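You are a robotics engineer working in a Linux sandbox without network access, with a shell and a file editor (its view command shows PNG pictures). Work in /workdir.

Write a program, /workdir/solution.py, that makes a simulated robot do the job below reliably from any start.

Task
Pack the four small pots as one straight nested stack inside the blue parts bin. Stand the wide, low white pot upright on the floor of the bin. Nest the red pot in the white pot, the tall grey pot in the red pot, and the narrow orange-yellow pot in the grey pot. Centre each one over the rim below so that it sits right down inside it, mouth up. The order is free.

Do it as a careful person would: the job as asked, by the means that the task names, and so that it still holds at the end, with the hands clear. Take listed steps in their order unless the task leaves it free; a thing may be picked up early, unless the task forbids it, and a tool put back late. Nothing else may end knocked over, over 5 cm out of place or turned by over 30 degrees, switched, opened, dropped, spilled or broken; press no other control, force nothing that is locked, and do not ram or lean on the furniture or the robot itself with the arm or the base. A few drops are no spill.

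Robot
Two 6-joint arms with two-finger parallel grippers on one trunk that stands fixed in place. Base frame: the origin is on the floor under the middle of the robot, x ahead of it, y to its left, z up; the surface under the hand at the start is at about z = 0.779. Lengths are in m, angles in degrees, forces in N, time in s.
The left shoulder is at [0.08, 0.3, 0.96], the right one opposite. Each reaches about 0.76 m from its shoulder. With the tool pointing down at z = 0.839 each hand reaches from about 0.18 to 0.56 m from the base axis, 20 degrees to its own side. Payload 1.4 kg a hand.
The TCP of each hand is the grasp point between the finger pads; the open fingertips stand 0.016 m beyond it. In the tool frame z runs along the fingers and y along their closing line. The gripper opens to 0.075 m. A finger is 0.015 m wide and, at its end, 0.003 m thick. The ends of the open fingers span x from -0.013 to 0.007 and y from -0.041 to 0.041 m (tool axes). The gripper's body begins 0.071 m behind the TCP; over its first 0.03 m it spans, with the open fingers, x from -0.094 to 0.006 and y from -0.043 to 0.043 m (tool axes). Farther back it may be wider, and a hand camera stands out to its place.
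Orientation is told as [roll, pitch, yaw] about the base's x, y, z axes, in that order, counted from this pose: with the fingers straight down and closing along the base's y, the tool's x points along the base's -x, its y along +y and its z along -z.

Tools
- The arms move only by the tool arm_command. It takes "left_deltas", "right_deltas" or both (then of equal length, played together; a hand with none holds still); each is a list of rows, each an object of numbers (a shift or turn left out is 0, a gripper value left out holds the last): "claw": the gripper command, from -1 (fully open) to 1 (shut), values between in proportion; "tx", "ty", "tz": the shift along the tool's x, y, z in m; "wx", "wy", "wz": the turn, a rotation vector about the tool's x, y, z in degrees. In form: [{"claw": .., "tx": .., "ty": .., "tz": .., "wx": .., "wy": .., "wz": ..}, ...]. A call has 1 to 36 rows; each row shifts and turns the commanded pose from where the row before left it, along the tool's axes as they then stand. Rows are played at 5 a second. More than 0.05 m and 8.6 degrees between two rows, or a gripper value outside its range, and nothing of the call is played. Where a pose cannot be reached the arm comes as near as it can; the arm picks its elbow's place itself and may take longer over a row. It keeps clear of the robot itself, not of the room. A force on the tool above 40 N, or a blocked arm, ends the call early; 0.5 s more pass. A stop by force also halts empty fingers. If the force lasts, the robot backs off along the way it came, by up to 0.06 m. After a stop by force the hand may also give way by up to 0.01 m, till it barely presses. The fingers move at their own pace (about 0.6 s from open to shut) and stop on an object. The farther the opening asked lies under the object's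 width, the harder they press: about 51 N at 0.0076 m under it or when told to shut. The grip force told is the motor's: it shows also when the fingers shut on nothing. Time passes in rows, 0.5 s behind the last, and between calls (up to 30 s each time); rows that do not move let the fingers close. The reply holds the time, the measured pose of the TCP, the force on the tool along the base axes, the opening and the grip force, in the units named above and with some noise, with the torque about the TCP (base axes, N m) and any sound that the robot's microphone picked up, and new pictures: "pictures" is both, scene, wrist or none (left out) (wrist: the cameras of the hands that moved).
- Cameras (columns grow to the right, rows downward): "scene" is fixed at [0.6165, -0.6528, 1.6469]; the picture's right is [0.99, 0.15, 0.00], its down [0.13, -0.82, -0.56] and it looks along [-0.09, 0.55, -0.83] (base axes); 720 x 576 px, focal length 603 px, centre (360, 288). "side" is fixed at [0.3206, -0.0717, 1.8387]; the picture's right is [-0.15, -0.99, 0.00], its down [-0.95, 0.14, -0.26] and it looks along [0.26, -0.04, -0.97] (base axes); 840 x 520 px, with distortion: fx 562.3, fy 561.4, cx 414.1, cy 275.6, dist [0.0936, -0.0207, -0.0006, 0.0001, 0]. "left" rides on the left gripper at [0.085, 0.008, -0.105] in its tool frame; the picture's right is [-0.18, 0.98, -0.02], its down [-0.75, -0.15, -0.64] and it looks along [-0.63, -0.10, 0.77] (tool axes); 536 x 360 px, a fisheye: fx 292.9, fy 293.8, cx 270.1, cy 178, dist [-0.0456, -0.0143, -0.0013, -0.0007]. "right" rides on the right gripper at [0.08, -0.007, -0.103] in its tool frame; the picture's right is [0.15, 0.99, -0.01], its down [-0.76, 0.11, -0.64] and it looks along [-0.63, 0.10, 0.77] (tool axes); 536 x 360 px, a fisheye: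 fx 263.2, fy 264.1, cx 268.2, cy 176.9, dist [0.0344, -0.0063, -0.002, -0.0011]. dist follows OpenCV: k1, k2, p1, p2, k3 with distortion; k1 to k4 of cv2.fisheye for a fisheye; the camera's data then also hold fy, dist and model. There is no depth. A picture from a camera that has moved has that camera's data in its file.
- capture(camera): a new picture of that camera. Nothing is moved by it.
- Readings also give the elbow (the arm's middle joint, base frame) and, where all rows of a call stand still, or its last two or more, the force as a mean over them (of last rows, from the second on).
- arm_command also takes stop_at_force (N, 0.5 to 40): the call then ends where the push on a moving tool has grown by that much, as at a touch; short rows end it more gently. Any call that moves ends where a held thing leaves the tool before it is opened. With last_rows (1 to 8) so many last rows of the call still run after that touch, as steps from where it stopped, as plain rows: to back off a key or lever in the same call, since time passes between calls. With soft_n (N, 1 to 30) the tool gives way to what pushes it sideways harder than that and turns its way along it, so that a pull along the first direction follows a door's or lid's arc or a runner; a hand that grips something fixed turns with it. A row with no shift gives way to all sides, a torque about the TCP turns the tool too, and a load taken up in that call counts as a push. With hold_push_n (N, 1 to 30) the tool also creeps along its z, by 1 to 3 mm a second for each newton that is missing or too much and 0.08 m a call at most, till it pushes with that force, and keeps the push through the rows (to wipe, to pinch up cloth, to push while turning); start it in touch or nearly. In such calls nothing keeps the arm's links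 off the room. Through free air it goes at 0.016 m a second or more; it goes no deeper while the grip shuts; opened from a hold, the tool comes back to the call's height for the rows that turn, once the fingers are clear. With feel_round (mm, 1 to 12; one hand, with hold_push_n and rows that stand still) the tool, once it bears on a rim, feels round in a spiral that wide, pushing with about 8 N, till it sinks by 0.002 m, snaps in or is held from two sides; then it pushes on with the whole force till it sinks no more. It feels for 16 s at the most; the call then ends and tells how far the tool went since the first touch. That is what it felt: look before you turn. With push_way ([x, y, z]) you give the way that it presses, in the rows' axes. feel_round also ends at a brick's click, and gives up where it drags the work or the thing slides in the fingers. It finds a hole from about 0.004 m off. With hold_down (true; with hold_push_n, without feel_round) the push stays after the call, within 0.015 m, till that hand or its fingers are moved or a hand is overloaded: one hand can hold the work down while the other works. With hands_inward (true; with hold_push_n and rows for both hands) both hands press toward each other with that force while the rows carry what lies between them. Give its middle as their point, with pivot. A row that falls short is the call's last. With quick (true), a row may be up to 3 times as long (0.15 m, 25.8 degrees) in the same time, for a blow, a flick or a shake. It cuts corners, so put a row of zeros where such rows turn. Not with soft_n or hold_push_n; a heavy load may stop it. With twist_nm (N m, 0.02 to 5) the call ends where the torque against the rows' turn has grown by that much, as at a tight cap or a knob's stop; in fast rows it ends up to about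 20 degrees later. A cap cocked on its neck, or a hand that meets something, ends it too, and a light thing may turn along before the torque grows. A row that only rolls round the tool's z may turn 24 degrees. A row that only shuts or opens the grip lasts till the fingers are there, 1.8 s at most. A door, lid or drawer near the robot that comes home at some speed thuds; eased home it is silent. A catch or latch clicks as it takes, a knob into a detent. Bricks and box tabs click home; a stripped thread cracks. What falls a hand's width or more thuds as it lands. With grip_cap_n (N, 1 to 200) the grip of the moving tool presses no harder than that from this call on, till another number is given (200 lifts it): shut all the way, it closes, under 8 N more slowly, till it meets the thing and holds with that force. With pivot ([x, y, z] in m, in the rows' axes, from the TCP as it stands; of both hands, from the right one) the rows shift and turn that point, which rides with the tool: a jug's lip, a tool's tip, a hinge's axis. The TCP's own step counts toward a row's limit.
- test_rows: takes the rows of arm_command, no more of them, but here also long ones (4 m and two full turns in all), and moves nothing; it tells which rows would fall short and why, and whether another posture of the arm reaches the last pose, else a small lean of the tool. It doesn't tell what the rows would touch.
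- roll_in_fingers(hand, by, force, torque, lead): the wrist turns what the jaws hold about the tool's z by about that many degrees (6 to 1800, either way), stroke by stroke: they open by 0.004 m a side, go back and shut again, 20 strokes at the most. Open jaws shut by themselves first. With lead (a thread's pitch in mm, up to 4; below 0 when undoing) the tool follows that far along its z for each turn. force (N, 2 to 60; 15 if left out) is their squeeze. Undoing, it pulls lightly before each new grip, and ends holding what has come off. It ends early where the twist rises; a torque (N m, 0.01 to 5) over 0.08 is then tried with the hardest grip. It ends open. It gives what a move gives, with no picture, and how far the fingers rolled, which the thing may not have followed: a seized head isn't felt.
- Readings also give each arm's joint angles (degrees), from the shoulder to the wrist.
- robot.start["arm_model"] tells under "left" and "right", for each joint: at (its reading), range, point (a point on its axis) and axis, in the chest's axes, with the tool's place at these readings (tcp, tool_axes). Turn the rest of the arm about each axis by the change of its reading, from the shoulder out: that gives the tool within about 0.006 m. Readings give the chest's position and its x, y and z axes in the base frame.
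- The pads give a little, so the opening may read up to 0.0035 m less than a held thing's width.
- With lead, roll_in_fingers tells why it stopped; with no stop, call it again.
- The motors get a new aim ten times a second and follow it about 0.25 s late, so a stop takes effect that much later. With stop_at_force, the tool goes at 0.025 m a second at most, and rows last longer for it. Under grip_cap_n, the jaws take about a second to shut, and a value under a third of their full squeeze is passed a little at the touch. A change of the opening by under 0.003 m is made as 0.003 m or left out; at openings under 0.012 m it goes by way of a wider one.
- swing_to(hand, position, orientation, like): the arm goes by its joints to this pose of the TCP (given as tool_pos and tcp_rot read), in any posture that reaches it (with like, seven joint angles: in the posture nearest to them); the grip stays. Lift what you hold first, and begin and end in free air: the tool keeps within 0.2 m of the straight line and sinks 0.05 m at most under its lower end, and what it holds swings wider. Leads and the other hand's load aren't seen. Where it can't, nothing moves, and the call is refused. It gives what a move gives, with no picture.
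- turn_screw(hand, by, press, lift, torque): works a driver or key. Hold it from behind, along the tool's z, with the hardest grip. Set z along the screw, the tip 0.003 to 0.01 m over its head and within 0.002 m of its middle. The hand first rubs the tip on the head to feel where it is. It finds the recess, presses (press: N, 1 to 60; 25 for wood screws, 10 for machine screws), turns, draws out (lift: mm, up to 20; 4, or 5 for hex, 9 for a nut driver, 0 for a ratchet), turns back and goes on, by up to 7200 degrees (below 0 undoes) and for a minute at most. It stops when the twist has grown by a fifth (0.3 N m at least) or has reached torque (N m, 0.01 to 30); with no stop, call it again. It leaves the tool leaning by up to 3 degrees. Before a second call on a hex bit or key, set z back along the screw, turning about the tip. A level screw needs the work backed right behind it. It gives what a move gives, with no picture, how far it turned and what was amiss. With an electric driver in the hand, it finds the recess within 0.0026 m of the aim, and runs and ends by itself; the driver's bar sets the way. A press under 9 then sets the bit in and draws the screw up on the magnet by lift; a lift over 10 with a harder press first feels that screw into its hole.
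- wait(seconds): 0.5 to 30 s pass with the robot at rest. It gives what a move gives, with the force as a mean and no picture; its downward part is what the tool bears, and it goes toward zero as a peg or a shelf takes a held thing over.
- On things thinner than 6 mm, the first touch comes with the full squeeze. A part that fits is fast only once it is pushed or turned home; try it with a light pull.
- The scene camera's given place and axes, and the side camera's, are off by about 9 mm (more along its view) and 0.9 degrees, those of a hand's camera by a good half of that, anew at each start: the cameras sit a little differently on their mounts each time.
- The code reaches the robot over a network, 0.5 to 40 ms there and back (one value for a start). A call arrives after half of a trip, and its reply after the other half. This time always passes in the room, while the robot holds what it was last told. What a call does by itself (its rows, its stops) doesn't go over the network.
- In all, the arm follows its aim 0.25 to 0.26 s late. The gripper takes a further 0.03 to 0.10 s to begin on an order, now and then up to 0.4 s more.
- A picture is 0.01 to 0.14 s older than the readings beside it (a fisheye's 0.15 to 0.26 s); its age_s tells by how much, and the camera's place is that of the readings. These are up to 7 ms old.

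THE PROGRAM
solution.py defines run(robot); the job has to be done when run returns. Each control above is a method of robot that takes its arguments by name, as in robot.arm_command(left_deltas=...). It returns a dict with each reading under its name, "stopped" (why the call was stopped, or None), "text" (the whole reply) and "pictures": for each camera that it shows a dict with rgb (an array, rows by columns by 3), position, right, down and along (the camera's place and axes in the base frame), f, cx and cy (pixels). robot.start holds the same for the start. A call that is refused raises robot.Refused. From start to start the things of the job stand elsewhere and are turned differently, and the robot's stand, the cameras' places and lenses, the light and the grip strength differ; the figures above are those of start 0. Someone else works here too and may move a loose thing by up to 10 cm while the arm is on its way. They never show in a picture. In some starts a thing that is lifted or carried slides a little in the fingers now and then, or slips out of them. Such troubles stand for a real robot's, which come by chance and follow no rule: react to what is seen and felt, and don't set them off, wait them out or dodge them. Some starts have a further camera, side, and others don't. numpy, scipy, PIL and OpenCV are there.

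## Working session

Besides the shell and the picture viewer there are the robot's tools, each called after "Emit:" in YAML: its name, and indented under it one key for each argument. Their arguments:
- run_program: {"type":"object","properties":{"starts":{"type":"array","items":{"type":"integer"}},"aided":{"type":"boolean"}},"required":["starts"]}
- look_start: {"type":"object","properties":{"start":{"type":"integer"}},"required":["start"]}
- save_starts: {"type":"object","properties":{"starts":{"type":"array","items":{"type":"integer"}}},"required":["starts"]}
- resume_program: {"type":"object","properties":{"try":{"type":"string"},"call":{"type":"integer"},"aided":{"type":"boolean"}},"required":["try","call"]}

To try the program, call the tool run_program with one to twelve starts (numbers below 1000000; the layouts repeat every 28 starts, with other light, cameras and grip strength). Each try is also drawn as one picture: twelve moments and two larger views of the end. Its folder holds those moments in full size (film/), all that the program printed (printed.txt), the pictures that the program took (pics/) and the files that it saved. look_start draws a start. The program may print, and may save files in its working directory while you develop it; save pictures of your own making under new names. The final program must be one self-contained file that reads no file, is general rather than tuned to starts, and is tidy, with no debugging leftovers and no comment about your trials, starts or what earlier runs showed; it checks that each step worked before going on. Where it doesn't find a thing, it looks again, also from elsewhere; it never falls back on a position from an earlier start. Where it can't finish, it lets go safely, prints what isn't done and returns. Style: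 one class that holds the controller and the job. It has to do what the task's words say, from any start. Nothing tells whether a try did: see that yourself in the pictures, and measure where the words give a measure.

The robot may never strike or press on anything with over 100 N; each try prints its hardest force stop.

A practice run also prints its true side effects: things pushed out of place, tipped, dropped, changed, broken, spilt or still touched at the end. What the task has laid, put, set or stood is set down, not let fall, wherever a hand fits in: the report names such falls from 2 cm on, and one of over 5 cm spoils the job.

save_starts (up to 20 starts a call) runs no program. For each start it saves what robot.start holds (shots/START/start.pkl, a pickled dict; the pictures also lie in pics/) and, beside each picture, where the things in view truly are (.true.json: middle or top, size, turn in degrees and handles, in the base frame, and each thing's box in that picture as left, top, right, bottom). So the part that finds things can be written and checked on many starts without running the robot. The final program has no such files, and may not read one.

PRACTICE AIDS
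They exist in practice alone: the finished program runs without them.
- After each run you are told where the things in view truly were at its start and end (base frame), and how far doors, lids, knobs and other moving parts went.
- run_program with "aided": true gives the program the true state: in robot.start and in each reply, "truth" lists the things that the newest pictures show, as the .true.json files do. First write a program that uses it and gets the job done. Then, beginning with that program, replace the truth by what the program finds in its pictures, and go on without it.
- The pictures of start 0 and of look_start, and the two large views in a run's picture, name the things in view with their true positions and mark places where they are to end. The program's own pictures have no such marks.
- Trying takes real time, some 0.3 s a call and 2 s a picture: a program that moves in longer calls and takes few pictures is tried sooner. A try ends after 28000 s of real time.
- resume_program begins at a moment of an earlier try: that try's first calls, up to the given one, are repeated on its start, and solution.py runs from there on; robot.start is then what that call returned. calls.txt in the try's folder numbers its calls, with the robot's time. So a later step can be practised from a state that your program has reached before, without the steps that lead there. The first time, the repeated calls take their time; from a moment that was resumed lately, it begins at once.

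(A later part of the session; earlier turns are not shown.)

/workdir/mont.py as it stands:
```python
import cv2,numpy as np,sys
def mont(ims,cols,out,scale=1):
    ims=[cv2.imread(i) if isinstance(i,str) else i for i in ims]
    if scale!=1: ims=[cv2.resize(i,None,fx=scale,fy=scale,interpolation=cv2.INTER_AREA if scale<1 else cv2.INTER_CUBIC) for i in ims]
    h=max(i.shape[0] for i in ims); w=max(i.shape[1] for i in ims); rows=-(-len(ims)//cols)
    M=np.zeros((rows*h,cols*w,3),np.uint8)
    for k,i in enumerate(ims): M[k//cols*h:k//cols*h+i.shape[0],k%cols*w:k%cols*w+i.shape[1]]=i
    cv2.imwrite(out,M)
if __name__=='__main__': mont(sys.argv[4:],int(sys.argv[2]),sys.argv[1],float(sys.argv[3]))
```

```bash
cd /workdir && grep "##" runs/008_start7/log.txt | grep foot | cut -c1-200 | head -70; cat > exp/tr.py <<'EOF'
import sys,pickle,numpy as np
N={'oil pot':'white','spare pot':'red','brush jar':'grey','resin pot':'orange','tote':'tote','parts bin':'bin'}
d=pickle.load(open(f'runs/{sys.argv[1]}/log.pkl','rb')); log=d[0] if isinstance(d,tuple) else d
a,b=int(sys.argv[2]),int(sys.argv[3]); names=sys.argv[4:]; T={}
for i,(n,k,r) in enumerate(log):
    for o in r.get('truth') or []: T[N.get(o['name'],o['name'])]=o
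    if a<=i<=b and n!='capture':
        h='left' if 'left_deltas' in k else 'right'
        print(i,h[0],len(k.get(h+'_deltas',[])),r.get(h+'_tool_pos'),r.get(h+'_tcp_rot'),'F',r.get(h+'_wrist_force'),r.get(h+'_width'),(r.get('stopped') or '')[:30],*[f"| {x[0]} {T[x]['centre']} y{T[x]['yaw']:.0f} t{T[x]['tilt']}" for x in names])
EOF
python3 exp/tr.py 010_start0 115 128 red grey; grep -E "TELL|plan|SETB" runs/010_start18/log.txt runs/010_start8/log.txt -h | cut -c1-230
```

```text
38.7 ## ==== over 5 0 d [-1. -1.] foot 121 rel 6.0 tilt 1 0 grey [0.555 0.56  0.055] 84.0 F [-4.8, -1.6, 1.2] 0.0445 tcpz 0.2023
40.6 ## pre d [-1. -1.] foot 94 rel 6.0 tilt 0 0 grey [0.555 0.56  0.055] 84.0 F [-13.5, -7.4, -6.3] 0.0445 tcpz 0.1719
42.9 ## in 0 0.072 d [-1. -2.] foot 57 rel 4.0 tilt 1 0 grey [0.551 0.557 0.055] 85.0 F [7.2, 3.3, 1.2] 0.0445 tcpz 0.1319
44.0 ## in 0 0.075 d [-1. -2.] foot 55 rel 3.0 tilt 1 0 grey [0.55  0.556 0.055] 86.0 F [3.4, -0.3, -0.7] 0.0445 tcpz 0.1307
45.2 ## in 0 0.078 d [-1. -1.] foot 51 rel 3.0 tilt 1 0 grey [0.549 0.555 0.055] 86.0 F [1.0, -0.5, 1.1] 0.0445 tcpz 0.1262
46.2 ## in 0 0.082 d [-1. -1.] foot 43 rel 3.0 tilt 0 0 grey [0.548 0.554 0.055] 86.0 F [-3.0, -1.0, -0.2] 0.0445 tcpz 0.1185
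47.3 ## in 0 0.086 d [0. 0.] foot 41 rel 3.0 tilt 0 0 grey [0.547 0.554 0.055] 86.0 F [4.9, 2.3, 1.5] 0.0445 tcpz 0.1168
48.2 ## in 0 0.090 d [-1.  0.] foot 35 rel 3.0 tilt 0 0 grey [0.548 0.554 0.055] 86.0 F [-5.5, -3.4, -0.1] 0.0445 tcpz 0.1104
49.1 ## in 0 0.095 d [0. 0.] foot 34 rel 3.0 tilt 0 0 grey [0.548 0.554 0.055] 86.0 F [-3.1, -2.6, 0.2] 0.0445 tcpz 0.1090
51.0 ## up d [1. 0.] foot 54 rel 3.0 tilt 1 0 grey [0.547 0.554 0.055] 86.0 F [0.7, 1.1, -1.9] 0.0445 tcpz 0.1296
53.8 ## up d [6. 3.] foot 126 rel 3.0 tilt 1 0 grey [0.547 0.554 0.055] 86.0 F [-5.3, -1.6, -1.8] 0.0445 tcpz 0.2088
57.4 ## ==== over 10 0 d [ 0. -2.] foot 107 rel 9.0 tilt 0 0 grey [0.547 0.554 0.055] 86.0 F [7.7, 3.2, 1.7] 0.0445 tcpz 0.1851
61.2 ## pre d [0. 0.] foot 46 rel 9.0 tilt 1 0 grey [0.546 0.552 0.055] 86.0 F [0.5, 0.1, 0.7] 0.0445 tcpz 0.1213
62.4 ## in 0 0.072 d [0. 0.] foot 41 rel 9.0 tilt 1 0 grey [0.546 0.552 0.055] 86.0 F [-1.8, -1.0, 1.6] 0.0445 tcpz 0.1164
63.4 ## in 0 0.075 d [0. 0.] foot 34 rel 7.0 tilt 1 0 grey [0.547 0.552 0.055] 88.0 F [2.1, 0.4, 0.2] 0.0445 tcpz 0.1092
64.5 ## in 0 0.078 d [0. 0.] foot 32 rel 7.0 tilt 1 0 grey [0.547 0.552 0.055] 88.0 F [1.1, 0.6, -0.6] 0.0445 tcpz 0.1081
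65.4 ## in 0 0.082 d [0. 0.] foot 26 rel 5.0 tilt 0 0 grey [0.546 0.552 0.055] 90.0 F [4.0, 1.7, 1.1] 0.0445 tcpz 0.1017
66.6 ## in 0 0.086 d [0. 0.] foot 24 rel 3.0 tilt 1 0 grey [0.547 0.552 0.055] 92.0 F [-4.0, -2.7, -0.1] 0.0445 tcpz 0.0991
67.5 ## in 0 0.090 d [0. 0.] foot 23 rel 2.0 tilt 1 0 grey [0.547 0.552 0.055] 93.0 F [-6.9, -3.2, 0.5] 0.0445 tcpz 0.0986
68.7 ## in 0 0.095 d [1. 0.] foot 23 rel 1.0 tilt 0 0 grey [0.55  0.555 0.055] 94.0 F [2.2, 1.8, 3.5] 0.0447 tcpz 0.0983
70.6 ## up d [0. 1.] foot 31 rel 0.0 tilt 2 1 grey [0.543 0.55  0.056] 95.0 F [-1.3, -0.7, -1.7] 0.0447 tcpz 0.1086
73.3 ## up d [4. 1.] foot 110 rel 0.0 tilt 1 0 grey [0.543 0.55  0.055] 95.0 F [-6.4, -3.5, -2.3] 0.0447 tcpz 0.1879
77.5 ## ==== over 18 14 d [4. 2.] foot 120 rel -18.0 tilt 2 0 grey [0.543 0.55  0.055] 95.0 F [-2.5, -1.9, -0.6] 0.0447 tcpz 0.2031
78.8 ## pre d [0. 1.] foot 104 rel -18.0 tilt 3 0 grey [0.542 0.549 0.055] 95.0 F [-6.5, -3.6, -2.1] 0.0447 tcpz 0.1850
81.5 ## in 14 0.072 d [0. 0.] foot 49 rel -5.0 tilt 2 0 grey [0.538 0.551 0.055] 96.0 F [8.6, 4.8, 1.0] 0.0447 tcpz 0.1255
84.9 ## in -14 0.075 d [1. 1.] foot 56 rel 6.0 tilt 1 0 grey [0.542 0.55  0.055] 93.0 F [-4.9, -3.4, -0.7] 0.0447 tcpz 0.1324
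88.2 ## in 14 0.078 d [ 0. -1.] foot 44 rel -4.0 tilt 1 0 grey [0.539 0.551 0.055] 95.0 F [6.3, 3.2, 0.5] 0.0447 tcpz 0.1202
91.2 ## in -10 0.082 d [0. 1.] foot 49 rel 10.0 tilt 1 0 grey [0.542 0.549 0.055] 93.0 F [-1.0, -1.7, -1.9] 0.0447 tcpz 0.1262
93.3 ## in 6 0.086 d [0. 0.] foot 40 rel 15.0 tilt 1 0 grey [0.542 0.553 0.055] 104.0 F [3.0, 2.8, 0.8] 0.0447 tcpz 0.1162
94.9 ## in -3 0.090 d [0. 0.] foot 39 rel 6.0 tilt 1 0 grey [0.54  0.55  0.055] 104.0 F [-5.8, -3.8, -0.9] 0.0447 tcpz 0.1151
96.0 ## in 0 0.095 d [-1.  0.] foot 30 rel 6.0 tilt 1 0 grey [0.542 0.55  0.055] 107.0 F [3.7, 2.7, 0.5] 0.0447 tcpz 0.1066
98.0 ## up d [1. 1.] foot 51 rel 5.0 tilt 1 0 grey [0.539 0.548 0.055] 108.0 F [1.0, 1.0, -2.7] 0.0447 tcpz 0.1280
100.7 ## up d [6. 7.] foot 127 rel 6.0 tilt 1 0 grey [0.539 0.548 0.055] 108.0 F [-6.0, -3.2, -2.3] 0.0447 tcpz 0.2091
103.9 ## ==== over 12 14 d [ 0. -1.] foot 107 rel 12.0 tilt 1 0 grey [0.539 0.548 0.055] 108.0 F [3.7, 1.0, -0.1] 0.0447 tcpz 0.1834
107.8 ## pre d [ 0. -1.] foot 42 rel 11.0 tilt 0 0 grey [0.54  0.548 0.055] 109.0 F [0.6, 0.6, 1.1] 0.0447 tcpz 0.1182
110.0 ## in 14 0.072 d [0. 0.] foot 40 rel 16.0 tilt 1 0 grey [0.542 0.55  0.055] 118.0 F [4.0, 2.0, 1.8] 0.0447 tcpz 0.1165
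113.4 ## in -14 0.075 d [0. 0.] foot 31 rel -3.0 tilt 1 0 grey [0.541 0.545 0.055] 110.0 F [-5.7, -3.3, -1.9] 0.0447 tcpz 0.1076
116.7 ## in 14 0.078 d [1. 0.] foot 23 rel 2.0 tilt 0 0 grey [0.535 0.549 0.055] 132.0 F [1.2, 2.0, -1.2] 0.0447 tcpz 0.0995
119.7 ## in -10 0.082 d [0. 1.] foot 29 rel -6.0 tilt 1 0 grey [0.542 0.543 0.055] 116.0 F [-9.1, -5.9, -1.8] 0.0447 tcpz 0.1047
121.8 ## in 6 0.086 d [0. 0.] foot 24 rel 1.0 tilt 1 0 grey [0.541 0.551 0.055] 125.0 F [3.5, 2.1, 0.3] 0.0447 tcpz 0.0997
123.5 ## in -3 0.090 d [0. 0.] foot 24 rel 0.0 tilt 1 1 grey [0.544 0.546 0.055] 118.0 F [-5.6, -2.5, 0.6] 0.0447 tcpz 0.0997
124.9 ## in 0 0.095 d [0. 0.] foot 23 rel 0.0 tilt 0 0 grey [0.547 0.549 0.055] 120.0 F [3.0, 2.3, 6.3] 0.045 tcpz 0.0984
126.8 ## up d [0. 0.] foot 31 rel 0.0 tilt 3 1 grey [0.536 0.545 0.056] 120.0 F [1.2, 0.0, -0.9] 0.045 tcpz 0.1088
129.6 ## up d [2. 1.] foot 98 rel 0.0 tilt 2 0 grey [0.535 0.545 0.055] 120.0 F [-4.3, -2.0, -2.8] 0.0451 tcpz 0.1753
133.4 ## ==== over -12 14 d [3. 2.] foot 121 rel -12.0 tilt 1 0 grey [0.535 0.545 0.055] 120.0 F [-5.8, -3.0, -1.9] 0.0451 tcpz 0.2008
134.6 ## pre d [0. 0.] foot 103 rel -12.0 tilt 2 0 grey [0.535 0.545 0.055] 120.0 F [12.1, 5.9, 2.5] 0.0451 tcpz 0.1816
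137.3 ## in 14 0.072 d [0. 2.] foot 57 rel 1.0 tilt 0 0 grey [0.534 0.548 0.055] 121.0 F [-1.8, -0.7, -1.1] 0.0451 tcpz 0.1337
140.7 ## in -14 0.075 d [0. 0.] foot 51 rel 12.0 tilt 2 0 grey [0.537 0.545 0.055] 118.0 F [-8.0, -6.5, -1.7] 0.0451 tcpz 0.1281
144.0 ## in 14 0.078 d [-1.  0.] foot 40 rel -2.0 tilt 1 0 grey [0.534 0.547 0.055] 124.0 F [8.4, 4.3, -0.2] 0.0451 tcpz 0.1169
147.0 ## in -10 0.082 d [1. 1.] foot 47 rel 12.0 tilt 1 0 grey [0.537 0.545 0.055] 122.0 F [-5.9, -3.7, -1.4] 0.0451 tcpz 0.1244
149.1 ## in 6 0.086 d [-1.  0.] foot 39 rel 13.0 tilt 1 0 grey [0.536 0.55  0.055] 137.0 F [5.8, 4.0, 1.7] 0.0451 tcpz 0.1155
150.7 ## in -3 0.090 d [0. 0.] foot 34 rel 8.0 tilt 1 0 grey [0.537 0.544 0.055] 133.0 F [-4.0, -1.6, 0.4] 0.0451 tcpz 0.1104
151.9 ## in 0 0.095 d [0. 0.] foot 24 rel 4.0 tilt 0 0 grey [0.535 0.545 0.055] 140.0 F [0.7, 0.2, -0.7] 0.0451 tcpz 0.1007
153.9 ## up d [0. 0.] foot 47 rel 2.0 tilt 1 0 grey [0.534 0.545 0.055] 142.0 F [0.6, 0.9, -2.2] 0.0451 tcpz 0.1241
156.6 ## up d [2. 3.] foot 127 rel 3.0 tilt 1 0 grey [0.534 0.545 0.055] 141.0 F [-7.1, -4.5, -2.7] 0.0451 tcpz 0.2072
160.7 ## ==== over 18 0 d [2. 1.] foot 118 rel -18.0 tilt 1 0 grey [0.534 0.545 0.055] 141.0 F [-5.0, -1.9, -2.4] 0.0451 tcpz 0.1947
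161.8 ## pre d [2. 0.] foot 110 rel -18.0 tilt 1 0 grey [0.534 0.545 0.055] 141.0 F [0.0, 0.2, -1.0] 0.0451 tcpz 0.1870
165.4 ## in 0 0.072 d [0. 0.] foot 50 rel 17.0 tilt 2 0 grey [0.538 0.546 0.055] 142.0 F [0.1, 0.9, 1.4] 0.0451 tcpz 0.1263
166.4 ## in 0 0.075 d [0. 0.] foot 42 rel 17.0 tilt 1 0 grey [0.537 0.545 0.055] 142.0 F [-2.1, -1.4, -0.2] 0.0451 tcpz 0.1179
167.3 ## in 0 0.078 d [0. 0.] foot 41 rel 17.0 tilt 1 0 grey [0.537 0.545 0.055] 142.0 F [-3.1, -1.1, 1.4] 0.0451 tcpz 0.1177
168.3 ## in 0 0.082 d [0. 0.] foot 41 rel 17.0 tilt 1 0 grey [0.537 0.545 0.055] 142.0 F [-2.7, -1.4, 1.8] 0.0451 tcpz 0.1174
169.4 ## in 0 0.086 d [0. 1.] foot 41 rel 17.0 tilt 1 0 grey [0.542 0.546 0.055] 142.0 F [3.7, 1.7, 5.1] 0.0451 tcpz 0.1172
170.7 ## in 0 0.090 d [0. 0.] foot 41 rel 17.0 tilt 1 0 grey [0.546 0.548 0.055] 142.0 F [3.2, 1.7, 7.1] 0.0451 tcpz 0.1169
172.3 ## in 0 0.095 d [0. 0.] foot 41 rel 17.0 tilt 1 0 grey [0.546 0.548 0.055] 142.0 F [1.3, 1.0, 10.1] 0.0451 tcpz 0.1158
174.2 ## up d [0. 0.] foot 41 rel -18.0 tilt 1 0 grey [0.533 0.543 0.055] 141.0 F [-6.4, -2.8, -0.8] 0.0451 tcpz 0.1172
176.9 ## up d [1. 1.] foot 41 rel 17.0 tilt 1 2 grey [0.528 0.539 0.109] 142.0 F [-1.1, -2.0, -1.7] 0.0451 tcpz 0.1725
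179.3 ## released d [1. 1.] foot 41 rel -18.0 tilt 1 0 grey [0.522 0.526 0.055] 132.0 F [0.0, 0.6, -0.2] 0.0203 tcpz 0.1672
180.5 ## end d [1. 1.] foot 41 rel -18.0 tilt 1 0 grey [0.522 0.526 0.055] 132.0 F [1.1, -0.8, -1.9] 0.0203 tcpz 0.1937
115 r 9 [0.5145, -0.245, 0.9578] [10.5, -61.3, -8.7] F [0.0, 0.5, 1.2] 0.0078  | r [0.515, -0.213, 0.822] y-146 t0 | g [0.515, -0.213, 0.9] y23 t1
119 r 5 [0.5141, -0.2443, 0.9342] [10.4, -61.2, -8.9] F [-0.2, -0.9, 2.0] 0.0078  | r [0.515, -0.213, 0.822] y-146 t0 | g [0.515, -0.213, 0.876] y22 t1
120 r 28 [0.5224, -0.242, 0.9238] [12.1, -64.1, -10.3] F [-1.6, 0.5, 3.7] 0.0078  | r [0.529, -0.209, 0.824] y-135 t3 | g [0.527, -0.209, 0.866] y22 t3
121 r 5 [0.5224, -0.2422, 0.9237] [12.0, -64.1, -10.0] F [-3.3, -0.6, 1.8] 0.0076  | r [0.529, -0.209, 0.823] y-135 t2 | g [0.527, -0.209, 0.866] y23 t3
122 r 5 [0.5226, -0.2418, 0.9231] [11.8, -63.9, -9.9] F [-2.9, -0.1, 3.1] 0.0076  | r [0.529, -0.209, 0.823] y-135 t2 | g [0.527, -0.209, 0.866] y23 t3
123 r 5 [0.5225, -0.2423, 0.9228] [11.7, -63.9, -9.9] F [-1.5, 0.2, 3.5] 0.0076  | r [0.529, -0.209, 0.823] y-135 t2 | g [0.527, -0.209, 0.866] y22 t3
124 r 5 [0.5224, -0.2424, 0.9223] [11.6, -63.8, -9.8] F [-2.1, -0.5, 4.8] 0.0076  | r [0.529, -0.209, 0.823] y-135 t2 | g [0.527, -0.21, 0.866] y22 t3
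125 r 5 [0.5223, -0.2426, 0.9219] [11.5, -63.7, -9.8] F [-1.7, -0.7, 5.2] 0.0076  | r [0.529, -0.209, 0.823] y-135 t2 | g [0.527, -0.21, 0.866] y22 t2
126 r 2 [0.5218, -0.2438, 0.9213] [10.9, -63.5, -9.6] F [-0.4, -0.1, 5.7] 0.0155  | r [0.529, -0.21, 0.823] y-135 t1 | g [0.528, -0.21, 0.866] y22 t2
127 r 6 [0.5114, -0.2464, 0.9343] [7.7, -58.3, -6.9] F [0.2, 0.9, -2.4] 0.0155  | r [0.524, -0.216, 0.822] y-144 t0 | g [0.522, -0.216, 0.865] y14 t2
128 r 12 [0.4548, -0.2221, 0.9729] [2.2, -9.8, 8.8] F [0.1, 0.2, -0.3] 0.075  | r [0.524, -0.216, 0.822] y-144 t0 | g [0.522, -0.216, 0.865] y14 t2
#10 plan white right final tilt 53 side 1 gcost 0.9 pick 1.2 total 1.8 direct 1.8
#51 TELL RESULT 0.0 white est [62.8  1.6  4.5] true [60.  2.  3.] tilt 0 0 rel 16.0 bin [0.456, -0.286, 0.833] F [-5.2, 0.3, -2.1] w 0.0749 q [-1. 34. 63. 78. -1.  6.]
#57 plan red right final tilt 37 side 1 gcost 0.2 pick 0.3 total 0.7 direct 0.7
#61 SETBACK the red pot is no longer where it was
#67 plan red right final tilt 37 side 1 gcost 0.2 pick 0.3 total 0.7 direct 0.7
#95 TELL hover red est [-0.4 -0.2 55.3] true [ 0. -1. 57.] tilt 1 0 rel 10.0 white [0.516, -0.284, 0.804] F [-3.9, -1.3, -1.4] w 0.0055 q [  4.  21. 101.  27. -12. -19.]
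#96 TELL enter red est [-1.  -0.2 34. ] true [-1. -1. 36.] tilt 1 0 rel 10.0 white [0.516, -0.284, 0.804] F [1.0, -0.7, 1.6] w 0.0055 q [  4.  23. 104.  23. -12. -19.]
#99 TELL entered red est [-6.6 -1.8 33.9] true [-1. -1. 36.] tilt 1 0 rel 10.0 white [0.516, -0.284, 0.804] F [1.0, -0.7, 1.6] w 0.0055 q [  4.  23. 104.  23. -12. -19.]
#102 TELL down red est [ 0.6 -2.   8.4] true [ 2.  0. 10.] tilt 1 0 rel 10.0 white [0.519, -0.284, 0.804] F [0.3, 0.5, -2.9] w 0.0055 q [  4.  26. 107.  17. -11. -19.]
#109 TELL RESULT -0.00035532188490583483 red est [-0.8 -0.2  6.4] true [0. 0. 4.] tilt 0 0 rel 10.0 white [0.519, -0.284, 0.804] F [-5.9, -0.1, -2.5] w 0.0749 q [ 2. 33. 63. 78. -0.  5.]
#114 plan grey right final tilt 43 side 1 gcost 0.4 pick 1.0 total 1.1 direct 1.1
#145 TELL hover grey est [-0.6  0.1 78.2] true [ 2. -1. 82.] tilt 2 0 rel 12.0 red [0.519, -0.284, 0.818] F [2.2, 0.3, -1.5] w 0.0051 q [  5.  13. 100.  26.  -3.  -1.]
#146 TELL enter grey est [-1.5 -0.5 52.2] true [ 1. -2. 57.] tilt 1 0 rel 11.0 red [0.519, -0.284, 0.818] F [-3.4, 0.6, -0.4] w 0.0051 q [  5.  15. 103.  22.  -2.  -1.]
#149 TELL entered grey est [-0.8 -0.8 53.1] true [ 1. -2. 57.] tilt 1 0 rel 11.0 red [0.519, -0.284, 0.818] F [-3.4, 0.6, -0.4] w 0.0051 q [  5.  15. 103.  22.  -2.  -1.]
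#150 TELL low grey est [-1.3 -0.4 29.4] true [ 0. -1. 33.] tilt 1 0 rel 12.0 red [0.519, -0.284, 0.818] F [0.5, 0.3, 0.4] w 0.0051 q [  5.  16. 107.  16.  -3.  -1.]
#151 TELL twisted grey est [ 9.  -2.2 19.7] true [-2.  0. 24.] tilt 3 1 rel 7.0 red [0.532, -0.288, 0.818] F [3.4, 0.7, 1.6] w 0.0051 q [  5.  17. 110.  10.  -2.  -1.]
#156 TELL down grey est [ 9.1 -0.2 17.7] true [-3.  1. 24.] tilt 3 0 rel 7.0 red [0.533, -0.288, 0.818] F [-4.0, 0.2, 7.4] w 0.0051 q [  5.  17. 110.  10.  -3.  -1.]
#163 TELL RESULT 0.020984191571756905 grey est [-0.9  1.  27.5] true [-2.  1. 24.] tilt 3 0 rel 7.0 red [0.52, -0.283, 0.818] F [-5.3, 0.0, -2.5] w 0.0745 q [ 1. 34. 63. 79. -1.  6.]
#168 plan orange right final tilt 53 side 0 gcost 0.9 pick 1.8 total 2.0 direct 2.0
#197 TELL hover orange est [ -1.1   0.8 116.6] true [ -2.   1. 119.] tilt 0 3 rel 2.0 grey [0.518, -0.282, 0.862] F [1.6, 0.1, -0.7] w 0.0647 q [  0.   8. 104.  19.  -5.   2.]
#198 TELL enter orange est [-2.7  0.  93.5] true [-3.  0. 97.] tilt 0 3 rel 2.0 grey [0.518, -0.282, 0.862] F [0.6, -0.2, 1.3] w 0.0647 q [  0.   9. 108.  14.  -4.   2.]
#201 TELL entered orange est [-4.2  0.6 92.2] true [-3.  0. 97.] tilt 0 3 rel 2.0 grey [0.518, -0.282, 0.862] F [0.6, -0.2, 1.3] w 0.0647 q [  0.   9. 108.  14.  -4.   2.]
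#202 TELL down orange est [-2.1  0.3 42.6] true [-1.  0. 49.] tilt 1 2 rel 2.0 grey [0.518, -0.283, 0.861] F [0.3, 0.0, 1.4] w 0.0647 q [  1.  12. 116.   3.  -4.   2.]
#209 TELL RESULT 0.013312110020851864 orange est [-0.8  2.6 20.3] true [ 0.  1. 20.] tilt 3 2 rel 1.0 grey [0.518, -0.283, 0.861] F [-6.8, -0.8, -3.2] w 0.0749 q [ 1. 32. 64. 77. -0.  6.]
#10 plan white right final tilt 30 side -1 gcost 0.1 pick 0.3 total 0.5 direct 0.5
#40 TELL RESULT 0.0 white est [ -9.6 -13.8   6.3] true [ -9. -14.   5.] tilt 0 0 rel -10.0 bin [0.498, -0.092, 0.826] F [-4.6, -3.2, -2.5] w 0.0745 q [23. 32. 64. 74. -2.  3.]
#46 plan red right final tilt 43 side 1 gcost 0.4 pick 1.3 total 2.3 direct 2.3
#70 TELL hover red est [ 0.8 -0.  57.5] true [ 3.  1. 61.] tilt 2 0 rel 2.0 white [0.489, -0.106, 0.799] F [-5.0, -2.0, -1.0] w 0.005 q [34. 42. 69. 51. 35. 59.]
#71 TELL enter red est [-0.9 -0.6 36. ] true [ 1.  0. 40.] tilt 2 0 rel 2.0 white [0.489, -0.106, 0.799] F [-1.7, -0.8, 0.5] w 0.005 q [34. 42. 73. 46. 35. 59.]
#74 TELL entered red est [ 0.9 -0.2 39.3] true [ 1.  0. 40.] tilt 2 0 rel 2.0 white [0.489, -0.106, 0.799] F [-1.7, -0.8, 0.5] w 0.005 q [34. 42. 73. 46. 35. 59.]
#75 TELL down red est [-1.9 -0.3  5.4] true [2. 0. 6.] tilt 3 0 rel 2.0 white [0.486, -0.107, 0.799] F [-3.6, -2.1, 2.0] w 0.005 q [34. 45. 76. 42. 36. 60.]
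#82 TELL RESULT -0.0020578822198771274 red est [-0.4 -0.8  4.9] true [1. 0. 4.] tilt 0 0 rel 1.0 white [0.486, -0.107, 0.799] F [-2.4, -0.2, -0.6] w 0.0747 q [24. 33. 63. 74. -2.  2.]
#87 plan grey left final tilt 61 side -1 gcost 1.5 pick 2.3 total 2.6 direct 2.6
#126 TELL hover grey est [-0.4  0.9 76.7] true [-1.  0. 78.] tilt 1 0 rel 12.0 red [0.487, -0.107, 0.813] F [-3.8, 3.3, -1.6] w 0.006 q [-47.  33.  81.  11.   2.   3.]
#127 TELL enter grey est [-1.   0.4 56.2] true [-1.  0. 58.] tilt 1 0 rel 12.0 red [0.487, -0.107, 0.813] F [-0.4, -0.5, 1.8] w 0.006 q [-47.  34.  84.   7.   2.   3.]
#130 TELL entered grey est [-1.  -1.2 55.8] true [-1.  0. 58.] tilt 1 0 rel 12.0 red [0.487, -0.107, 0.813] F [-0.4, -0.5, 1.8] w 0.006 q [-47.  34.  84.   7.   2.   3.]
#131 TELL low grey est [-0.4  1.6 31.5] true [ 1.  1. 34.] tilt 1 0 rel 12.0 red [0.486, -0.107, 0.813] F [0.4, 0.1, 0.1] w 0.006 q [-46.  35.  88.   1.   2.   3.]
#132 TELL twisted grey est [ 8.4 -5.2 22.5] true [-2.  1. 24.] tilt 2 2 rel -16.0 red [0.5, -0.112, 0.814] F [-3.0, 4.2, 1.5] w 0.006 q [-46.  36.  90.  -5.   3.   4.]
#137 TELL down grey est [ 6.5 -6.  19.6] true [-2.  1. 24.] tilt 2 1 rel -15.0 red [0.5, -0.112, 0.813] F [-1.9, 1.7, 4.8] w 0.006 q [-46.  37.  89.  -4.   2.   4.]
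#144 TELL RESULT 0.014382652191045064 grey est [-3.4  2.1 21.6] true [-2.  1. 24.] tilt 2 0 rel -15.0 red [0.486, -0.107, 0.813] F [-2.3, 1.0, -1.8] w 0.075 q [-43.  45.  55.  72.   3.   1.]
#149 plan orange left final tilt 48 side 0 gcost 0.6 pick 0.8 total 1.3 direct 1.3
#154 SETBACK stopped in row 5 (left hand): the force on the tool passed its limit at 40 N (the readings are from after the stop); the commanded pose is now the measured one
#160 plan orange left final tilt 48 side 0 gcost 0.6 pick 0.8 total 1.3 direct 1.3
#165 SETBACK stopped in row 6 (left hand): the force on the tool passed its limit at 40 N (the readings are from after the stop); the commanded pose is now the measured one
#171 plan orange left final tilt 48 side 0 gcost 0.6 pick 0.8 total 1.3 direct 1.3
#176 SETBACK stopped in row 5 (left hand): the force on the tool passed its limit at 40 N (the readings are from after the stop); the commanded pose is now the measured one
#182 plan orange left final tilt 48 side 0 gcost 0.6 pick 0.8 total 1.3 direct 1.3
#187 SETBACK stopped in row 4 (left hand): the force on the tool passed its limit at 40 N (the readings are from after the stop); the commanded pose is now the measured one
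#193 plan orange left final tilt 48 side 0 gcost 0.6 pick 0.8 total 1.3 direct 1.3
#198 SETBACK stopped in row 5 (left hand): the force on the tool passed its limit at 40 N (the readings are from after the stop); the commanded pose is now the measured one
#204 plan orange left final tilt 48 side 0 gcost 0.6 pick 0.8 total 1.3 direct 1.3
#209 SETBACK stopped in row 4 (left hand): the force on the tool passed its limit at 40 N (the readings are from after the stop); the commanded pose is now the measured one
```

```bash
cd /workdir && python3 mont.py v/a.png 3 1 runs/010_start0/pics/{047_right,051_right,080_right,131_right,088_right,177_right}.png
```

```text
[ WARN:0@0.009] global loadsave.cpp:275 findDecoder imread_('runs/010_start0/pics/047_right.png'): can't open/read file: check file path/integrity
[ WARN:0@0.016] global loadsave.cpp:275 findDecoder imread_('runs/010_start0/pics/080_right.png'): can't open/read file: check file path/integrity
[ WARN:0@0.016] global loadsave.cpp:275 findDecoder imread_('runs/010_start0/pics/131_right.png'): can't open/read file: check file path/integrity
[ WARN:0@0.016] global loadsave.cpp:275 findDecoder imread_('runs/010_start0/pics/088_right.png'): can't open/read file: check file path/integrity
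Traceback (most recent call last):
  File "/workdir/mont.py", line 9, in <module>
    if __name__=='__main__': mont(sys.argv[4:],int(sys.argv[2]),sys.argv[1],float(sys.argv[3]))
                             ~~~~^^^^^^^^^^^^^^^^^^^^^^^^^^^^^^^^^^^^^^^^^^^^^^^^^^^^^^^^^^^^^^
  File "/workdir/mont.py", line 5, in mont
    h=max(i.shape[0] for i in ims); w=max(i.shape[1] for i in ims); rows=-(-len(ims)//cols)
  File "/workdir/mont.py", line 5, in <genexpr>
    h=max(i.shape[0] for i in ims); w=max(i.shape[1] for i in ims); rows=-(-len(ims)//cols)
          ^^^^^^^
AttributeError: 'NoneType' object has no attribute 'shape'
```

View /workdir/v/a.png

```text
The path /workdir/v/a.png does not exist. Please provide a valid path.
```

```bash
cd /workdir && grep -A32 "^#149 plan" runs/010_start8/log.txt | cut -c1-200; python3 exp/tr.py 010_start8 145 166 orange; ls runs/010_start8/pics | grep -E "^15[0-9].*png"; grep -v " fit " runs/010_start18/log.txt | sed -n 1,75p | cut -c1-200;  python3 exp/tr.py 010_start18 10 66 white bin red
```

```text
#149 plan orange left final tilt 48 side 0 gcost 0.6 pick 0.8 total 1.3 direct 1.3
#150 LOOK 25 ('left', 'scene', 'side') pick run
#153 fit left orange 0.73 116 0.72
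#153 fit scene orange 0.6 70 0.99
#153   chk orange le+ sc+ si. err [ 0.2 -0.6  0.7] tilt 0.0/0
#153 settle [ 17.5   8.9 -27.5]
#154 SETBACK stopped in row 5 (left hand): the force on the tool passed its limit at 40 N (the readings are from after the stop); the commanded pose is now the measured one
#156 LOOK 26 ('scene', 'side', 'left', 'right') survey run
#160 fit scene bin 0.95 146 1.0
#160 fit side bin 0.99 98 1.0
#160 fit left bin 0.89 100 0.86
#160 fit right bin 0.97 111 0.86
#160   chk bin sc+ si+ le+ ri+ err [ 1.2 -0.4  0.8] tilt 0.0/0
#160 fit scene orange 0.59 71 1.0
#160 fit side orange 0.36 50 1.0
#160 fit left orange 0.79 73 1.0
#160 fit right orange 0.76 49 1.0
#160   chk orange sc+ si+ le+ ri+ err [ 0.8 -0.2  0.7] tilt 0.0/0
#160 plan orange left final tilt 48 side 0 gcost 0.6 pick 0.8 total 1.3 direct 1.3
#161 LOOK 27 ('left', 'scene', 'side') pick run
#164 fit left orange 0.75 112 0.69
#164 fit scene orange 0.6 70 0.99
#164   chk orange le+ sc+ si. err [ 0.5 -0.4  0.9] tilt 0.0/0
#164 settle [ 16.8   9.3 -31.7]
#165 SETBACK stopped in row 6 (left hand): the force on the tool passed its limit at 40 N (the readings are from after the stop); the commanded pose is now the measured one
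#167 LOOK 28 ('scene', 'side', 'left', 'right') survey run
#171 fit scene bin 0.95 145 1.0
#171 fit side bin 0.99 98 1.0
#171 fit left bin 0.89 100 0.86
#171 fit right bin 0.97 111 0.86
#171   chk bin sc+ si+ le+ ri+ err [ 1.2 -0.3  1. ] tilt 0.0/0
#171 fit scene orange 0.58 71 1.0
#171 fit side orange 0.37 50 1.0
145 l 14 [0.218, 0.1549, 1.0101] [-0.6, -40.1, -42.1] F [1.9, -1.8, 0.8] 0.075  | o [0.518, 0.187, 0.81] y-28 t0
150 l 16 [0.4975, 0.1808, 0.9066] [1.7, -46.0, 4.4] F [-26.8, -4.7, 6.0] 0.0745  | o [0.518, 0.187, 0.81] y-28 t0
154 l 6 [0.5045, 0.1726, 0.8981] [0.9, -48.3, 2.9] F [-1.9, -2.6, 0.5] 0.0748 stopped in row 5 (left hand):  | o [0.518, 0.187, 0.81] y-28 t0
155 l 14 [0.2626, 0.2266, 1.011] [-0.3, -41.5, -21.4] F [-0.4, -0.6, -1.3] 0.075  | o [0.518, 0.187, 0.81] y-28 t0
156 l 6 [0.2212, 0.1572, 1.006] [-0.5, -38.9, -41.7] F [-0.3, 1.7, -2.2] 0.075  | o [0.518, 0.187, 0.81] y-28 t0
161 l 16 [0.4991, 0.18, 0.9112] [0.6, -46.9, 5.1] F [-24.6, -6.0, 6.5] 0.0745  | o [0.518, 0.187, 0.81] y-28 t0
165 l 7 [0.5072, 0.1705, 0.8989] [0.5, -48.9, 2.8] F [-3.6, -1.5, 0.3] 0.0748 stopped in row 6 (left hand):  | o [0.518, 0.187, 0.81] y-28 t0
166 l 15 [0.262, 0.227, 1.0111] [-0.5, -41.2, -21.1] F [0.5, 1.0, -2.4] 0.075  | o [0.518, 0.187, 0.81] y-28 t0
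155_scene.png
156_side.png
157_left.png
158_right.png
#6 LOOK 0 ('scene', 'side', 'left', 'right') survey run
#10   chk bin sc+ si+ le+ ri+ err [-3.  -2.6  3.5] tilt 0.0/0
#10 find red [ 0.414 -0.539  0.78 ] 1.4349115563819135 0.10193937012830184
#10   chk red sc+ si+ le+ ri. err [ 0.6 -1.6  4.3] tilt 0.0/0
#10 find orange [ 0.695 -0.19   0.779] 1.6608469580173963 0.23483865547052235
#10   chk orange sc+ si+ le+ ri+ err [-1.5 -0.5  2.8] tilt 0.0/0
#10 find grey [ 0.588 -0.597  0.778] 1.6316413316928495 0.6400768674161093
#10   chk grey sc+ si+ le+ ri. err [ 1.8 -0.6  1.3] tilt 0.0/0
#10 find white [ 0.632 -0.021  0.777] 2.035527049491914 0.7900320764822767
#10   chk white sc+ si+ le+ ri+ err [-0.4  0.   1.6] tilt 0.0/0
#10 spot [ 0. -1.  0.] 5.886874955828736
#10 plan white right final tilt 53 side 1 gcost 0.9 pick 1.2 total 1.8 direct 1.8
#11 LOOK 1 ('right', 'scene', 'side') pick run
#14   chk white ri+ sc+ si+ err [3.6 1.3 0.6] tilt 0.0/0
#14 settle [  0.9   5.7 -29.6]
#15 settle [-0.4 -0.6 -3.5]
#16 settle [-1.3 -0.6 -1.1]
#16 LOOK 2 ('right',) pick run
#17   chk white ri+ err [ 3.   3.8 -0. ] tilt 0.0/0
#17 settle [-1.4  2.4 -2.3]
#18 settle [-0.3 -0.5 -0.8]
#18 settle [ -0.3  -0.5 -26.8]
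#19 settle [ 1.  -0.5  1.5]
#21 LOOK 3 ('right', 'scene', 'side') watch pick
#24   chk bin ri. sc+ si+ err [ 3.1 -0.7 -0.9] tilt 0.0/0
#24   chk white ri+ sc+ si+ err [ 4.   2.5 -0.5] tilt 2.1/2
#25 settle [ 1.  -0.8  4.4]
#25 LOOK 4 ('right', 'scene', 'side') watch stand
#28   chk bin ri+ sc+ si+ err [ 3.9 -0.8 -2.6] tilt 0.0/0
#28   chk white ri+ sc+ si+ err [ 6.2 -0.2 -0.7] tilt 1.8/3
#28 settle [ 2.2 -3.3  3.2]
#29 settle [ 2.2 -1.7  1.4]
#29 settle [  2.2  -1.7 -98.6]
#30 settle [-29.1  12.1 -51.4]
#31 settle [ 4.8 -3.1 22.4]
#32 settle [20.5 -4.3 21.5]
#33 settle [12.4 -4.7 11.9]
#34 LOOK 5 ('right', 'scene', 'side') watch stand
#37   chk bin ri. scX siX err [20.1  5.7 -2.5] tilt 0.0/0
#37   chk white ri. sc+ si+ err [ 5.2 -1.1  1.3] tilt 4.9/3
#37 settle [ 6.  -2.6 11.5]
#38 settle [ 3.7 -0.1  3.4]
#39 settle [0.9 0.  1. ]
#39 settle [  0.9   0.  -30. ]
#40 settle [-6.7 -0.  -6.1]
#41 settle [-7.  -0.2 -6. ]
#42 settle [-6.9  0.5 -5.9]
#43 settle [-6.8  0.1 -5.8]
#47 LOOK 6 ('scene', 'side', 'right', 'left') inspect run
#51   chk bin sc+ si+ ri+ le+ err [ 5.7 -1.1 -1.4] tilt 0.0/0
#51   chk white sc+ si+ ri+ le. err [ 9.1 -5.3 -0. ] tilt 0.0/0
#51 TELL RESULT 0.0 white est [62.8  1.6  4.5] true [60.  2.  3.] tilt 0 0 rel 16.0 bin [0.456, -0.286, 0.833] F [-5.2, 0.3, -2.1] w 0.0749 q [-1. 34. 63. 78. -1.  6.]
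#53 LOOK 7 ('scene', 'side', 'left', 'right') survey run
#57   chk bin sc+ si+ le+ ri+ err [ 7.  -3.5 -0.2] tilt 0.0/0
#57   chk red sc+ si+ le. ri+ err [ 9.2 -3.7  1.1] tilt 0.0/0
#57   chk orange sc+ si+ le+ ri+ err [ 6.7 -2.7  0.9] tilt 0.0/0
#57   chk grey sc+ si+ le+ ri+ err [ 9.2 -2.5  0.8] tilt 0.0/0
#57 plan red right final tilt 37 side 1 gcost 0.2 pick 0.3 total 0.7 direct 0.7
#58 LOOK 8 ('right', 'scene', 'side') pick run
#61   chk red riX scX siX err [28.  84.6  1.2] tilt 0.0/0
#61 SETBACK the red pot is no longer where it was
#63 LOOK 9 ('scene', 'side', 'left', 'right') survey run
#67   chk bin sc+ si+ le+ ri+ err [ 7.2 -3.2  1. ] tilt 0.0/0
#67   chk red scX siX le. riX err [28.4 84.9  1.9] tilt 0.0/0
#67 find red [ 0.405 -0.631  0.777] 1.7343631055832196 0.0696306560544726
#67   chk red sc+ si+ le+ ri+ err [10.7 -3.7  1.9] tilt 0.0/0
#67   chk orange sc+ si+ le+ ri+ err [ 6.9 -2.3  1.7] tilt 0.0/0
#67   chk grey sc+ si+ le+ ri+ err [ 9.7 -2.2  1.6] tilt 0.0/0
#67 plan red right final tilt 37 side 1 gcost 0.2 pick 0.3 total 0.7 direct 0.7
#68 LOOK 10 ('right', 'scene', 'side') pick run
#71   chk red ri+ sc+ si+ err [11.1 -3.1  2.4] tilt 0.0/0
#71 settle [  2.5   2.3 -22.3]
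#72 settle [ 0.6  0.7 -0.5]
#72 LOOK 11 ('right',) pick run
#73   chk red ri+ err [12.8 -1.9  2.2] tilt 0.0/0
11 r 21 [0.6025, -0.0014, 0.8703] [-1.2, -51.0, 39.3] F [-5.8, -2.6, 0.7] 0.0261  | w [0.633, -0.02, 0.8] y-171 t0 | b [0.467, -0.298, 0.833] y87 t0 | r [0.416, -0.539, 0.81] y99 t0
15 r 6 [0.6033, 0.0046, 0.8443] [0.0, -50.3, 38.7] F [-4.9, -3.7, 0.8] 0.0261  | w [0.633, -0.02, 0.8] y-171 t0 | b [0.467, -0.298, 0.833] y87 t0 | r [0.416, -0.539, 0.81] y99 t0
16 r 4 [0.604, 0.0046, 0.8419] [-0.1, -50.3, 38.6] F [-5.7, -2.5, 0.9] 0.0261  | w [0.633, -0.02, 0.8] y-171 t0 | b [0.467, -0.298, 0.833] y87 t0 | r [0.416, -0.539, 0.81] y99 t0
18 r 4 [0.6028, 0.0074, 0.8404] [0.5, -50.8, 38.5] F [-0.1, -0.4, 0.7] 0.0261  | w [0.633, -0.02, 0.8] y-171 t0 | b [0.467, -0.298, 0.833] y87 t0 | r [0.416, -0.539, 0.81] y99 t0
19 r 6 [0.6012, 0.0073, 0.8121] [0.0, -50.4, 38.5] F [-0.7, -1.2, 1.5] 0.0261  | w [0.633, -0.02, 0.8] y-171 t0 | b [0.467, -0.298, 0.833] y87 t0 | r [0.416, -0.539, 0.81] y99 t0
20 r 2 [0.603, 0.0076, 0.8137] [-0.2, -51.0, 38.6] F [-0.1, -1.3, 2.3] 0.0031  | w [0.63, -0.019, 0.801] y-175 t1 | b [0.467, -0.298, 0.833] y87 t0 | r [0.416, -0.539, 0.81] y99 t0
21 r 5 [0.5986, 0.0045, 0.8171] [0.5, -49.1, 38.0] F [0.6, -0.2, -4.1] 0.0031  | w [0.624, -0.022, 0.802] y-175 t2 | b [0.467, -0.298, 0.833] y87 t0 | r [0.416, -0.539, 0.81] y99 t0
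25 r 18 [0.4965, -0.2659, 0.9433] [-0.3, -48.2, 26.4] F [-0.9, 1.1, 0.5] 0.0023  | w [0.517, -0.299, 0.93] y174 t3 | b [0.467, -0.298, 0.833] y87 t0 | r [0.416, -0.539, 0.81] y99 t0
29 r 4 [0.4957, -0.2667, 0.944] [-2.2, -48.4, 27.9] F [3.1, -0.7, -0.7] 0.002  | w [0.519, -0.302, 0.926] y174 t5 | b [0.467, -0.298, 0.833] y87 t0 | r [0.416, -0.539, 0.81] y99 t0
30 r 12 [0.5222, -0.278, 0.89] [-12.7, -52.9, 34.9] F [-2.8, 1.3, 21.8] 0.002  | w [0.548, -0.314, 0.881] y173 t12 | b [0.493, -0.306, 0.833] y86 t0 | r [0.416, -0.539, 0.81] y99 t0
31 r 8 [0.4914, -0.2651, 0.8225] [-3.3, -47.9, 30.1] F [-2.4, 0.6, 2.6] 0.002  | w [0.517, -0.3, 0.807] y175 t4 | b [0.461, -0.306, 0.833] y84 t0 | r [0.416, -0.539, 0.81] y99 t0
32 r 5 [0.4793, -0.2647, 0.8271] [1.6, -44.9, 25.8] F [0.2, 0.3, -3.5] 0.002  | w [0.502, -0.297, 0.806] y175 t2 | b [0.451, -0.305, 0.833] y83 t0 | r [0.416, -0.539, 0.81] y99 t0
33 r 6 [0.4859, -0.2643, 0.8355] [0.0, -46.6, 26.9] F [0.7, 0.0, -2.5] 0.002  | w [0.509, -0.298, 0.815] y174 t3 | b [0.451, -0.305, 0.833] y83 t0 | r [0.416, -0.539, 0.81] y99 t0
34 r 5 [0.491, -0.2655, 0.8394] [-1.4, -47.6, 27.9] F [-0.5, -0.5, -2.3] 0.002  | w [0.514, -0.3, 0.82] y174 t3 | b [0.451, -0.305, 0.833] y83 t0 | r [0.416, -0.539, 0.81] y99 t0
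38 r 5 [0.494, -0.2644, 0.8448] [-6.6, -44.6, 31.4] F [0.0, -0.6, -2.6] 0.002  | w [0.517, -0.302, 0.828] y174 t3 | b [0.451, -0.305, 0.833] y83 t0 | r [0.416, -0.539, 0.81] y99 t0
39 r 4 [0.4963, -0.2644, 0.8466] [-7.4, -44.8, 32.1] F [-0.3, -0.6, -1.5] 0.002  | w [0.519, -0.302, 0.831] y174 t4 | b [0.453, -0.305, 0.833] y83 t0 | r [0.416, -0.539, 0.81] y99 t0
40 r 6 [0.5024, -0.2646, 0.8211] [-9.2, -46.2, 33.5] F [-3.6, 0.3, 4.4] 0.002  | w [0.527, -0.302, 0.808] y174 t5 | b [0.462, -0.301, 0.833] y84 t0 | r [0.416, -0.539, 0.81] y99 t0
41 r 4 [0.5026, -0.2645, 0.821] [-9.2, -46.3, 33.4] F [-2.0, 0.8, 5.5] 0.002  | w [0.527, -0.302, 0.808] y174 t6 | b [0.463, -0.301, 0.833] y84 t0 | r [0.416, -0.539, 0.81] y99 t0
42 r 4 [0.5026, -0.2653, 0.821] [-9.0, -46.2, 33.3] F [-2.2, 0.6, 3.4] 0.002  | w [0.528, -0.302, 0.808] y174 t5 | b [0.463, -0.301, 0.833] y84 t0 | r [0.416, -0.539, 0.81] y99 t0
43 r 4 [0.5025, -0.2649, 0.821] [-8.9, -46.2, 33.2] F [-1.1, 0.0, 4.8] 0.002  | w [0.528, -0.302, 0.808] y174 t5 | b [0.463, -0.301, 0.833] y84 t0 | r [0.416, -0.539, 0.81] y99 t0
44 r 4 [0.5024, -0.2651, 0.8209] [-8.9, -46.2, 33.2] F [-1.2, 0.5, 4.7] 0.002  | w [0.528, -0.302, 0.808] y174 t5 | b [0.463, -0.301, 0.833] y84 t0 | r [0.416, -0.539, 0.81] y99 t0
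45 r 2 [0.4974, -0.2635, 0.8163] [-7.0, -45.1, 31.6] F [-0.9, -1.0, 4.3] 0.016  | w [0.522, -0.296, 0.804] y177 t0 | b [0.463, -0.294, 0.833] y88 t0 | r [0.416, -0.539, 0.81] y99 t0
46 r 6 [0.4919, -0.2626, 0.8449] [-5.3, -43.6, 30.7] F [0.4, -1.4, -2.9] 0.016  | w [0.519, -0.296, 0.804] y177 t0 | b [0.459, -0.294, 0.833] y88 t0 | r [0.416, -0.539, 0.81] y99 t0
47 r 15 [0.4573, -0.3007, 0.9668] [1.6, -5.3, -6.9] F [-5.2, 0.3, -2.1] 0.0749  | w [0.516, -0.284, 0.804] y-179 t0 | b [0.456, -0.286, 0.833] y93 t0 | r [0.416, -0.539, 0.81] y99 t0
52 l 7 [0.1814, 0.1211, 1.0119] [-0.1, -40.1, -55.9] F [1.6, 0.0, -2.2] 0.0749  | w [0.516, -0.284, 0.804] y-179 t0 | b [0.456, -0.286, 0.833] y93 t0 | r [0.416, -0.539, 0.81] y99 t0
53 r 11 [0.2764, -0.3047, 1.0136] [0.4, -40.6, -1.1] F [1.3, -0.6, 1.6] 0.0749  | w [0.516, -0.284, 0.804] y-179 t0 | b [0.456, -0.286, 0.833] y93 t0 | r [0.416, -0.539, 0.81] y99 t0
58 r 15 [0.4326, -0.5002, 0.8809] [-1.4, -32.9, -27.5] F [-3.5, 2.3, -0.7] 0.0257  | w [0.516, -0.284, 0.804] y-179 t0 | b [0.456, -0.286, 0.833] y93 t0 | r [0.397, -0.627, 0.81] y99 t0
62 r 13 [0.251, -0.3994, 1.0118] [0.3, -40.4, -28.3] F [0.3, 0.0, -3.0] 0.0257  | w [0.516, -0.284, 0.804] y-179 t0 | b [0.456, -0.286, 0.833] y93 t0 | r [0.397, -0.627, 0.81] y99 t0
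63 r 7 [0.2774, -0.2947, 1.0074] [0.5, -39.0, 2.1] F [0.6, -0.9, 0.8] 0.0749  | w [0.516, -0.284, 0.804] y-179 t0 | b [0.456, -0.286, 0.833] y93 t0 | r [0.397, -0.627, 0.81] y99 t0
```

```bash
cd /workdir && python3 mont.py v/a.png 2 1 runs/010_start8/pics/{151_left,152_scene}.png
```

```text
[ WARN:0@0.008] global loadsave.cpp:275 findDecoder imread_('runs/010_start8/pics/151_left.png'): can't open/read file: check file path/integrity
[ WARN:0@0.008] global loadsave.cpp:275 findDecoder imread_('runs/010_start8/pics/152_scene.png'): can't open/read file: check file path/integrity
Traceback (most recent call last):
  File "/workdir/mont.py", line 9, in <module>
    if __name__=='__main__': mont(sys.argv[4:],int(sys.argv[2]),sys.argv[1],float(sys.argv[3]))
                             ~~~~^^^^^^^^^^^^^^^^^^^^^^^^^^^^^^^^^^^^^^^^^^^^^^^^^^^^^^^^^^^^^^
  File "/workdir/mont.py", line 5, in mont
    h=max(i.shape[0] for i in ims); w=max(i.shape[1] for i in ims); rows=-(-len(ims)//cols)
  File "/workdir/mont.py", line 5, in <genexpr>
    h=max(i.shape[0] for i in ims); w=max(i.shape[1] for i in ims); rows=-(-len(ims)//cols)
          ^^^^^^^
AttributeError: 'NoneType' object has no attribute 'shape'
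```

View /workdir/v/a.png

```text
The path /workdir/v/a.png does not exist. Please provide a valid path.
```

```bash
cd /workdir && ls runs/010_start8/pics | grep png | tr '\n' ' '; echo; sed -n 140,165p runs/010_start8/calls.txt; ls runs/010_start8/film; python3 - <<'EOF'
import pickle
log,snaps=pickle.load(open('runs/010_start8/log.pkl','rb'))
print(len(log)); print(log[151][0],log[151][1],{k:v for k,v in log[151][2].items() if k!='truth'})
EOF
```

```text
000_left.png 000_right.png 000_scene.png 000_side.png 009_scene.png 010_side.png 011_left.png 012_right.png 015_right.png 016_scene.png 017_side.png 019_right.png 025_right.png 026_scene.png 027_side.png 029_right.png 030_scene.png 031_side.png 034_right.png 035_scene.png 036_side.png 042_scene.png 043_side.png 044_right.png 045_left.png 048_scene.png 049_side.png 050_left.png 051_right.png 054_right.png 055_scene.png 056_side.png 059_right.png 064_right.png 065_scene.png 066_side.png 068_right.png 069_scene.png 070_side.png 071_left.png 073_right.png 074_scene.png 075_side.png 076_left.png 079_right.png 080_scene.png 081_side.png 087_scene.png 088_side.png 089_right.png 090_left.png 092_scene.png 093_side.png 094_left.png 095_right.png 098_left.png 099_scene.png 100_side.png 104_left.png 113_left.png 114_scene.png 115_side.png 117_left.png 118_scene.png 119_side.png 120_right.png 123_left.png 124_scene.png 125_side.png 126_right.png 130_left.png 131_scene.png 132_side.png 133_right.png 140_left.png 141_scene.png 142_side.png 155_scene.png 156_side.png 157_left.png 158_right.png 160_scene.png 161_side.png 162_left.png 163_right.png 165_left.png 166_scene.png 167_side.png 171_scene.png 172_side.png 173_left.png 174_right.png 176_left.png 177_scene.png 178_side.png 182_scene.png 183_side.png 184_left.png 185_right.png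 187_left.png 188_scene.png 189_side.png 193_scene.png 194_side.png 195_left.png 196_right.png 198_left.png 199_scene.png 200_side.png 204_scene.png 205_side.png 206_left.png 207_right.png 209_left.png 210_scene.png 211_side.png 215_scene.png 216_side.png 217_left.png 218_right.png 220_left.png 221_scene.png 222_side.png 
140 177.3 s arm_command
141 177.3 s capture
142 177.4 s capture
143 177.5 s capture
144 177.5 s capture
145 182.4 s arm_command
146 182.4 s capture
147 182.5 s capture
148 182.6 s capture
149 182.6 s capture
150 187.1 s arm_command
151 187.1 s capture
152 187.2 s capture
153 187.2 s capture
154 189.2 s arm_command
155 192.5 s arm_command
156 194.2 s arm_command
157 194.2 s capture
158 194.3 s capture
159 194.4 s capture
160 194.4 s capture
161 198.9 s arm_command
162 199.0 s capture
163 199.0 s capture
164 199.1 s capture
165 201.2 s arm_command
00_0s.png
01_39s.png
02_53s.png
03_76s.png
04_94s.png
05_111s.png
06_132s.png
07_147s.png
08_173s.png
09_207s.png
10_230s.png
11_248s.png
210
capture {'camera': 'left'} {'stopped': None, 'text': 'taken', 'taken': '', 'pictures': {'left': {'position': array([0.3699, 0.1727, 0.9207]), 'right': array([-0.0773,  0.9925,  0.0955]), 'down': array([ 0.0405, -0.0927,  0.9948]), 'along': array([ 0.9962,  0.0807, -0.033 ]), 'f': 268.0, 'cx': 264.6, 'cy': 182.1, 'fy': 268.9, 'dist': array([-0.0193, -0.0245,  0.0012, -0.0006]), 'model': 'fisheye', 'age_s': 0.213}}}
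```

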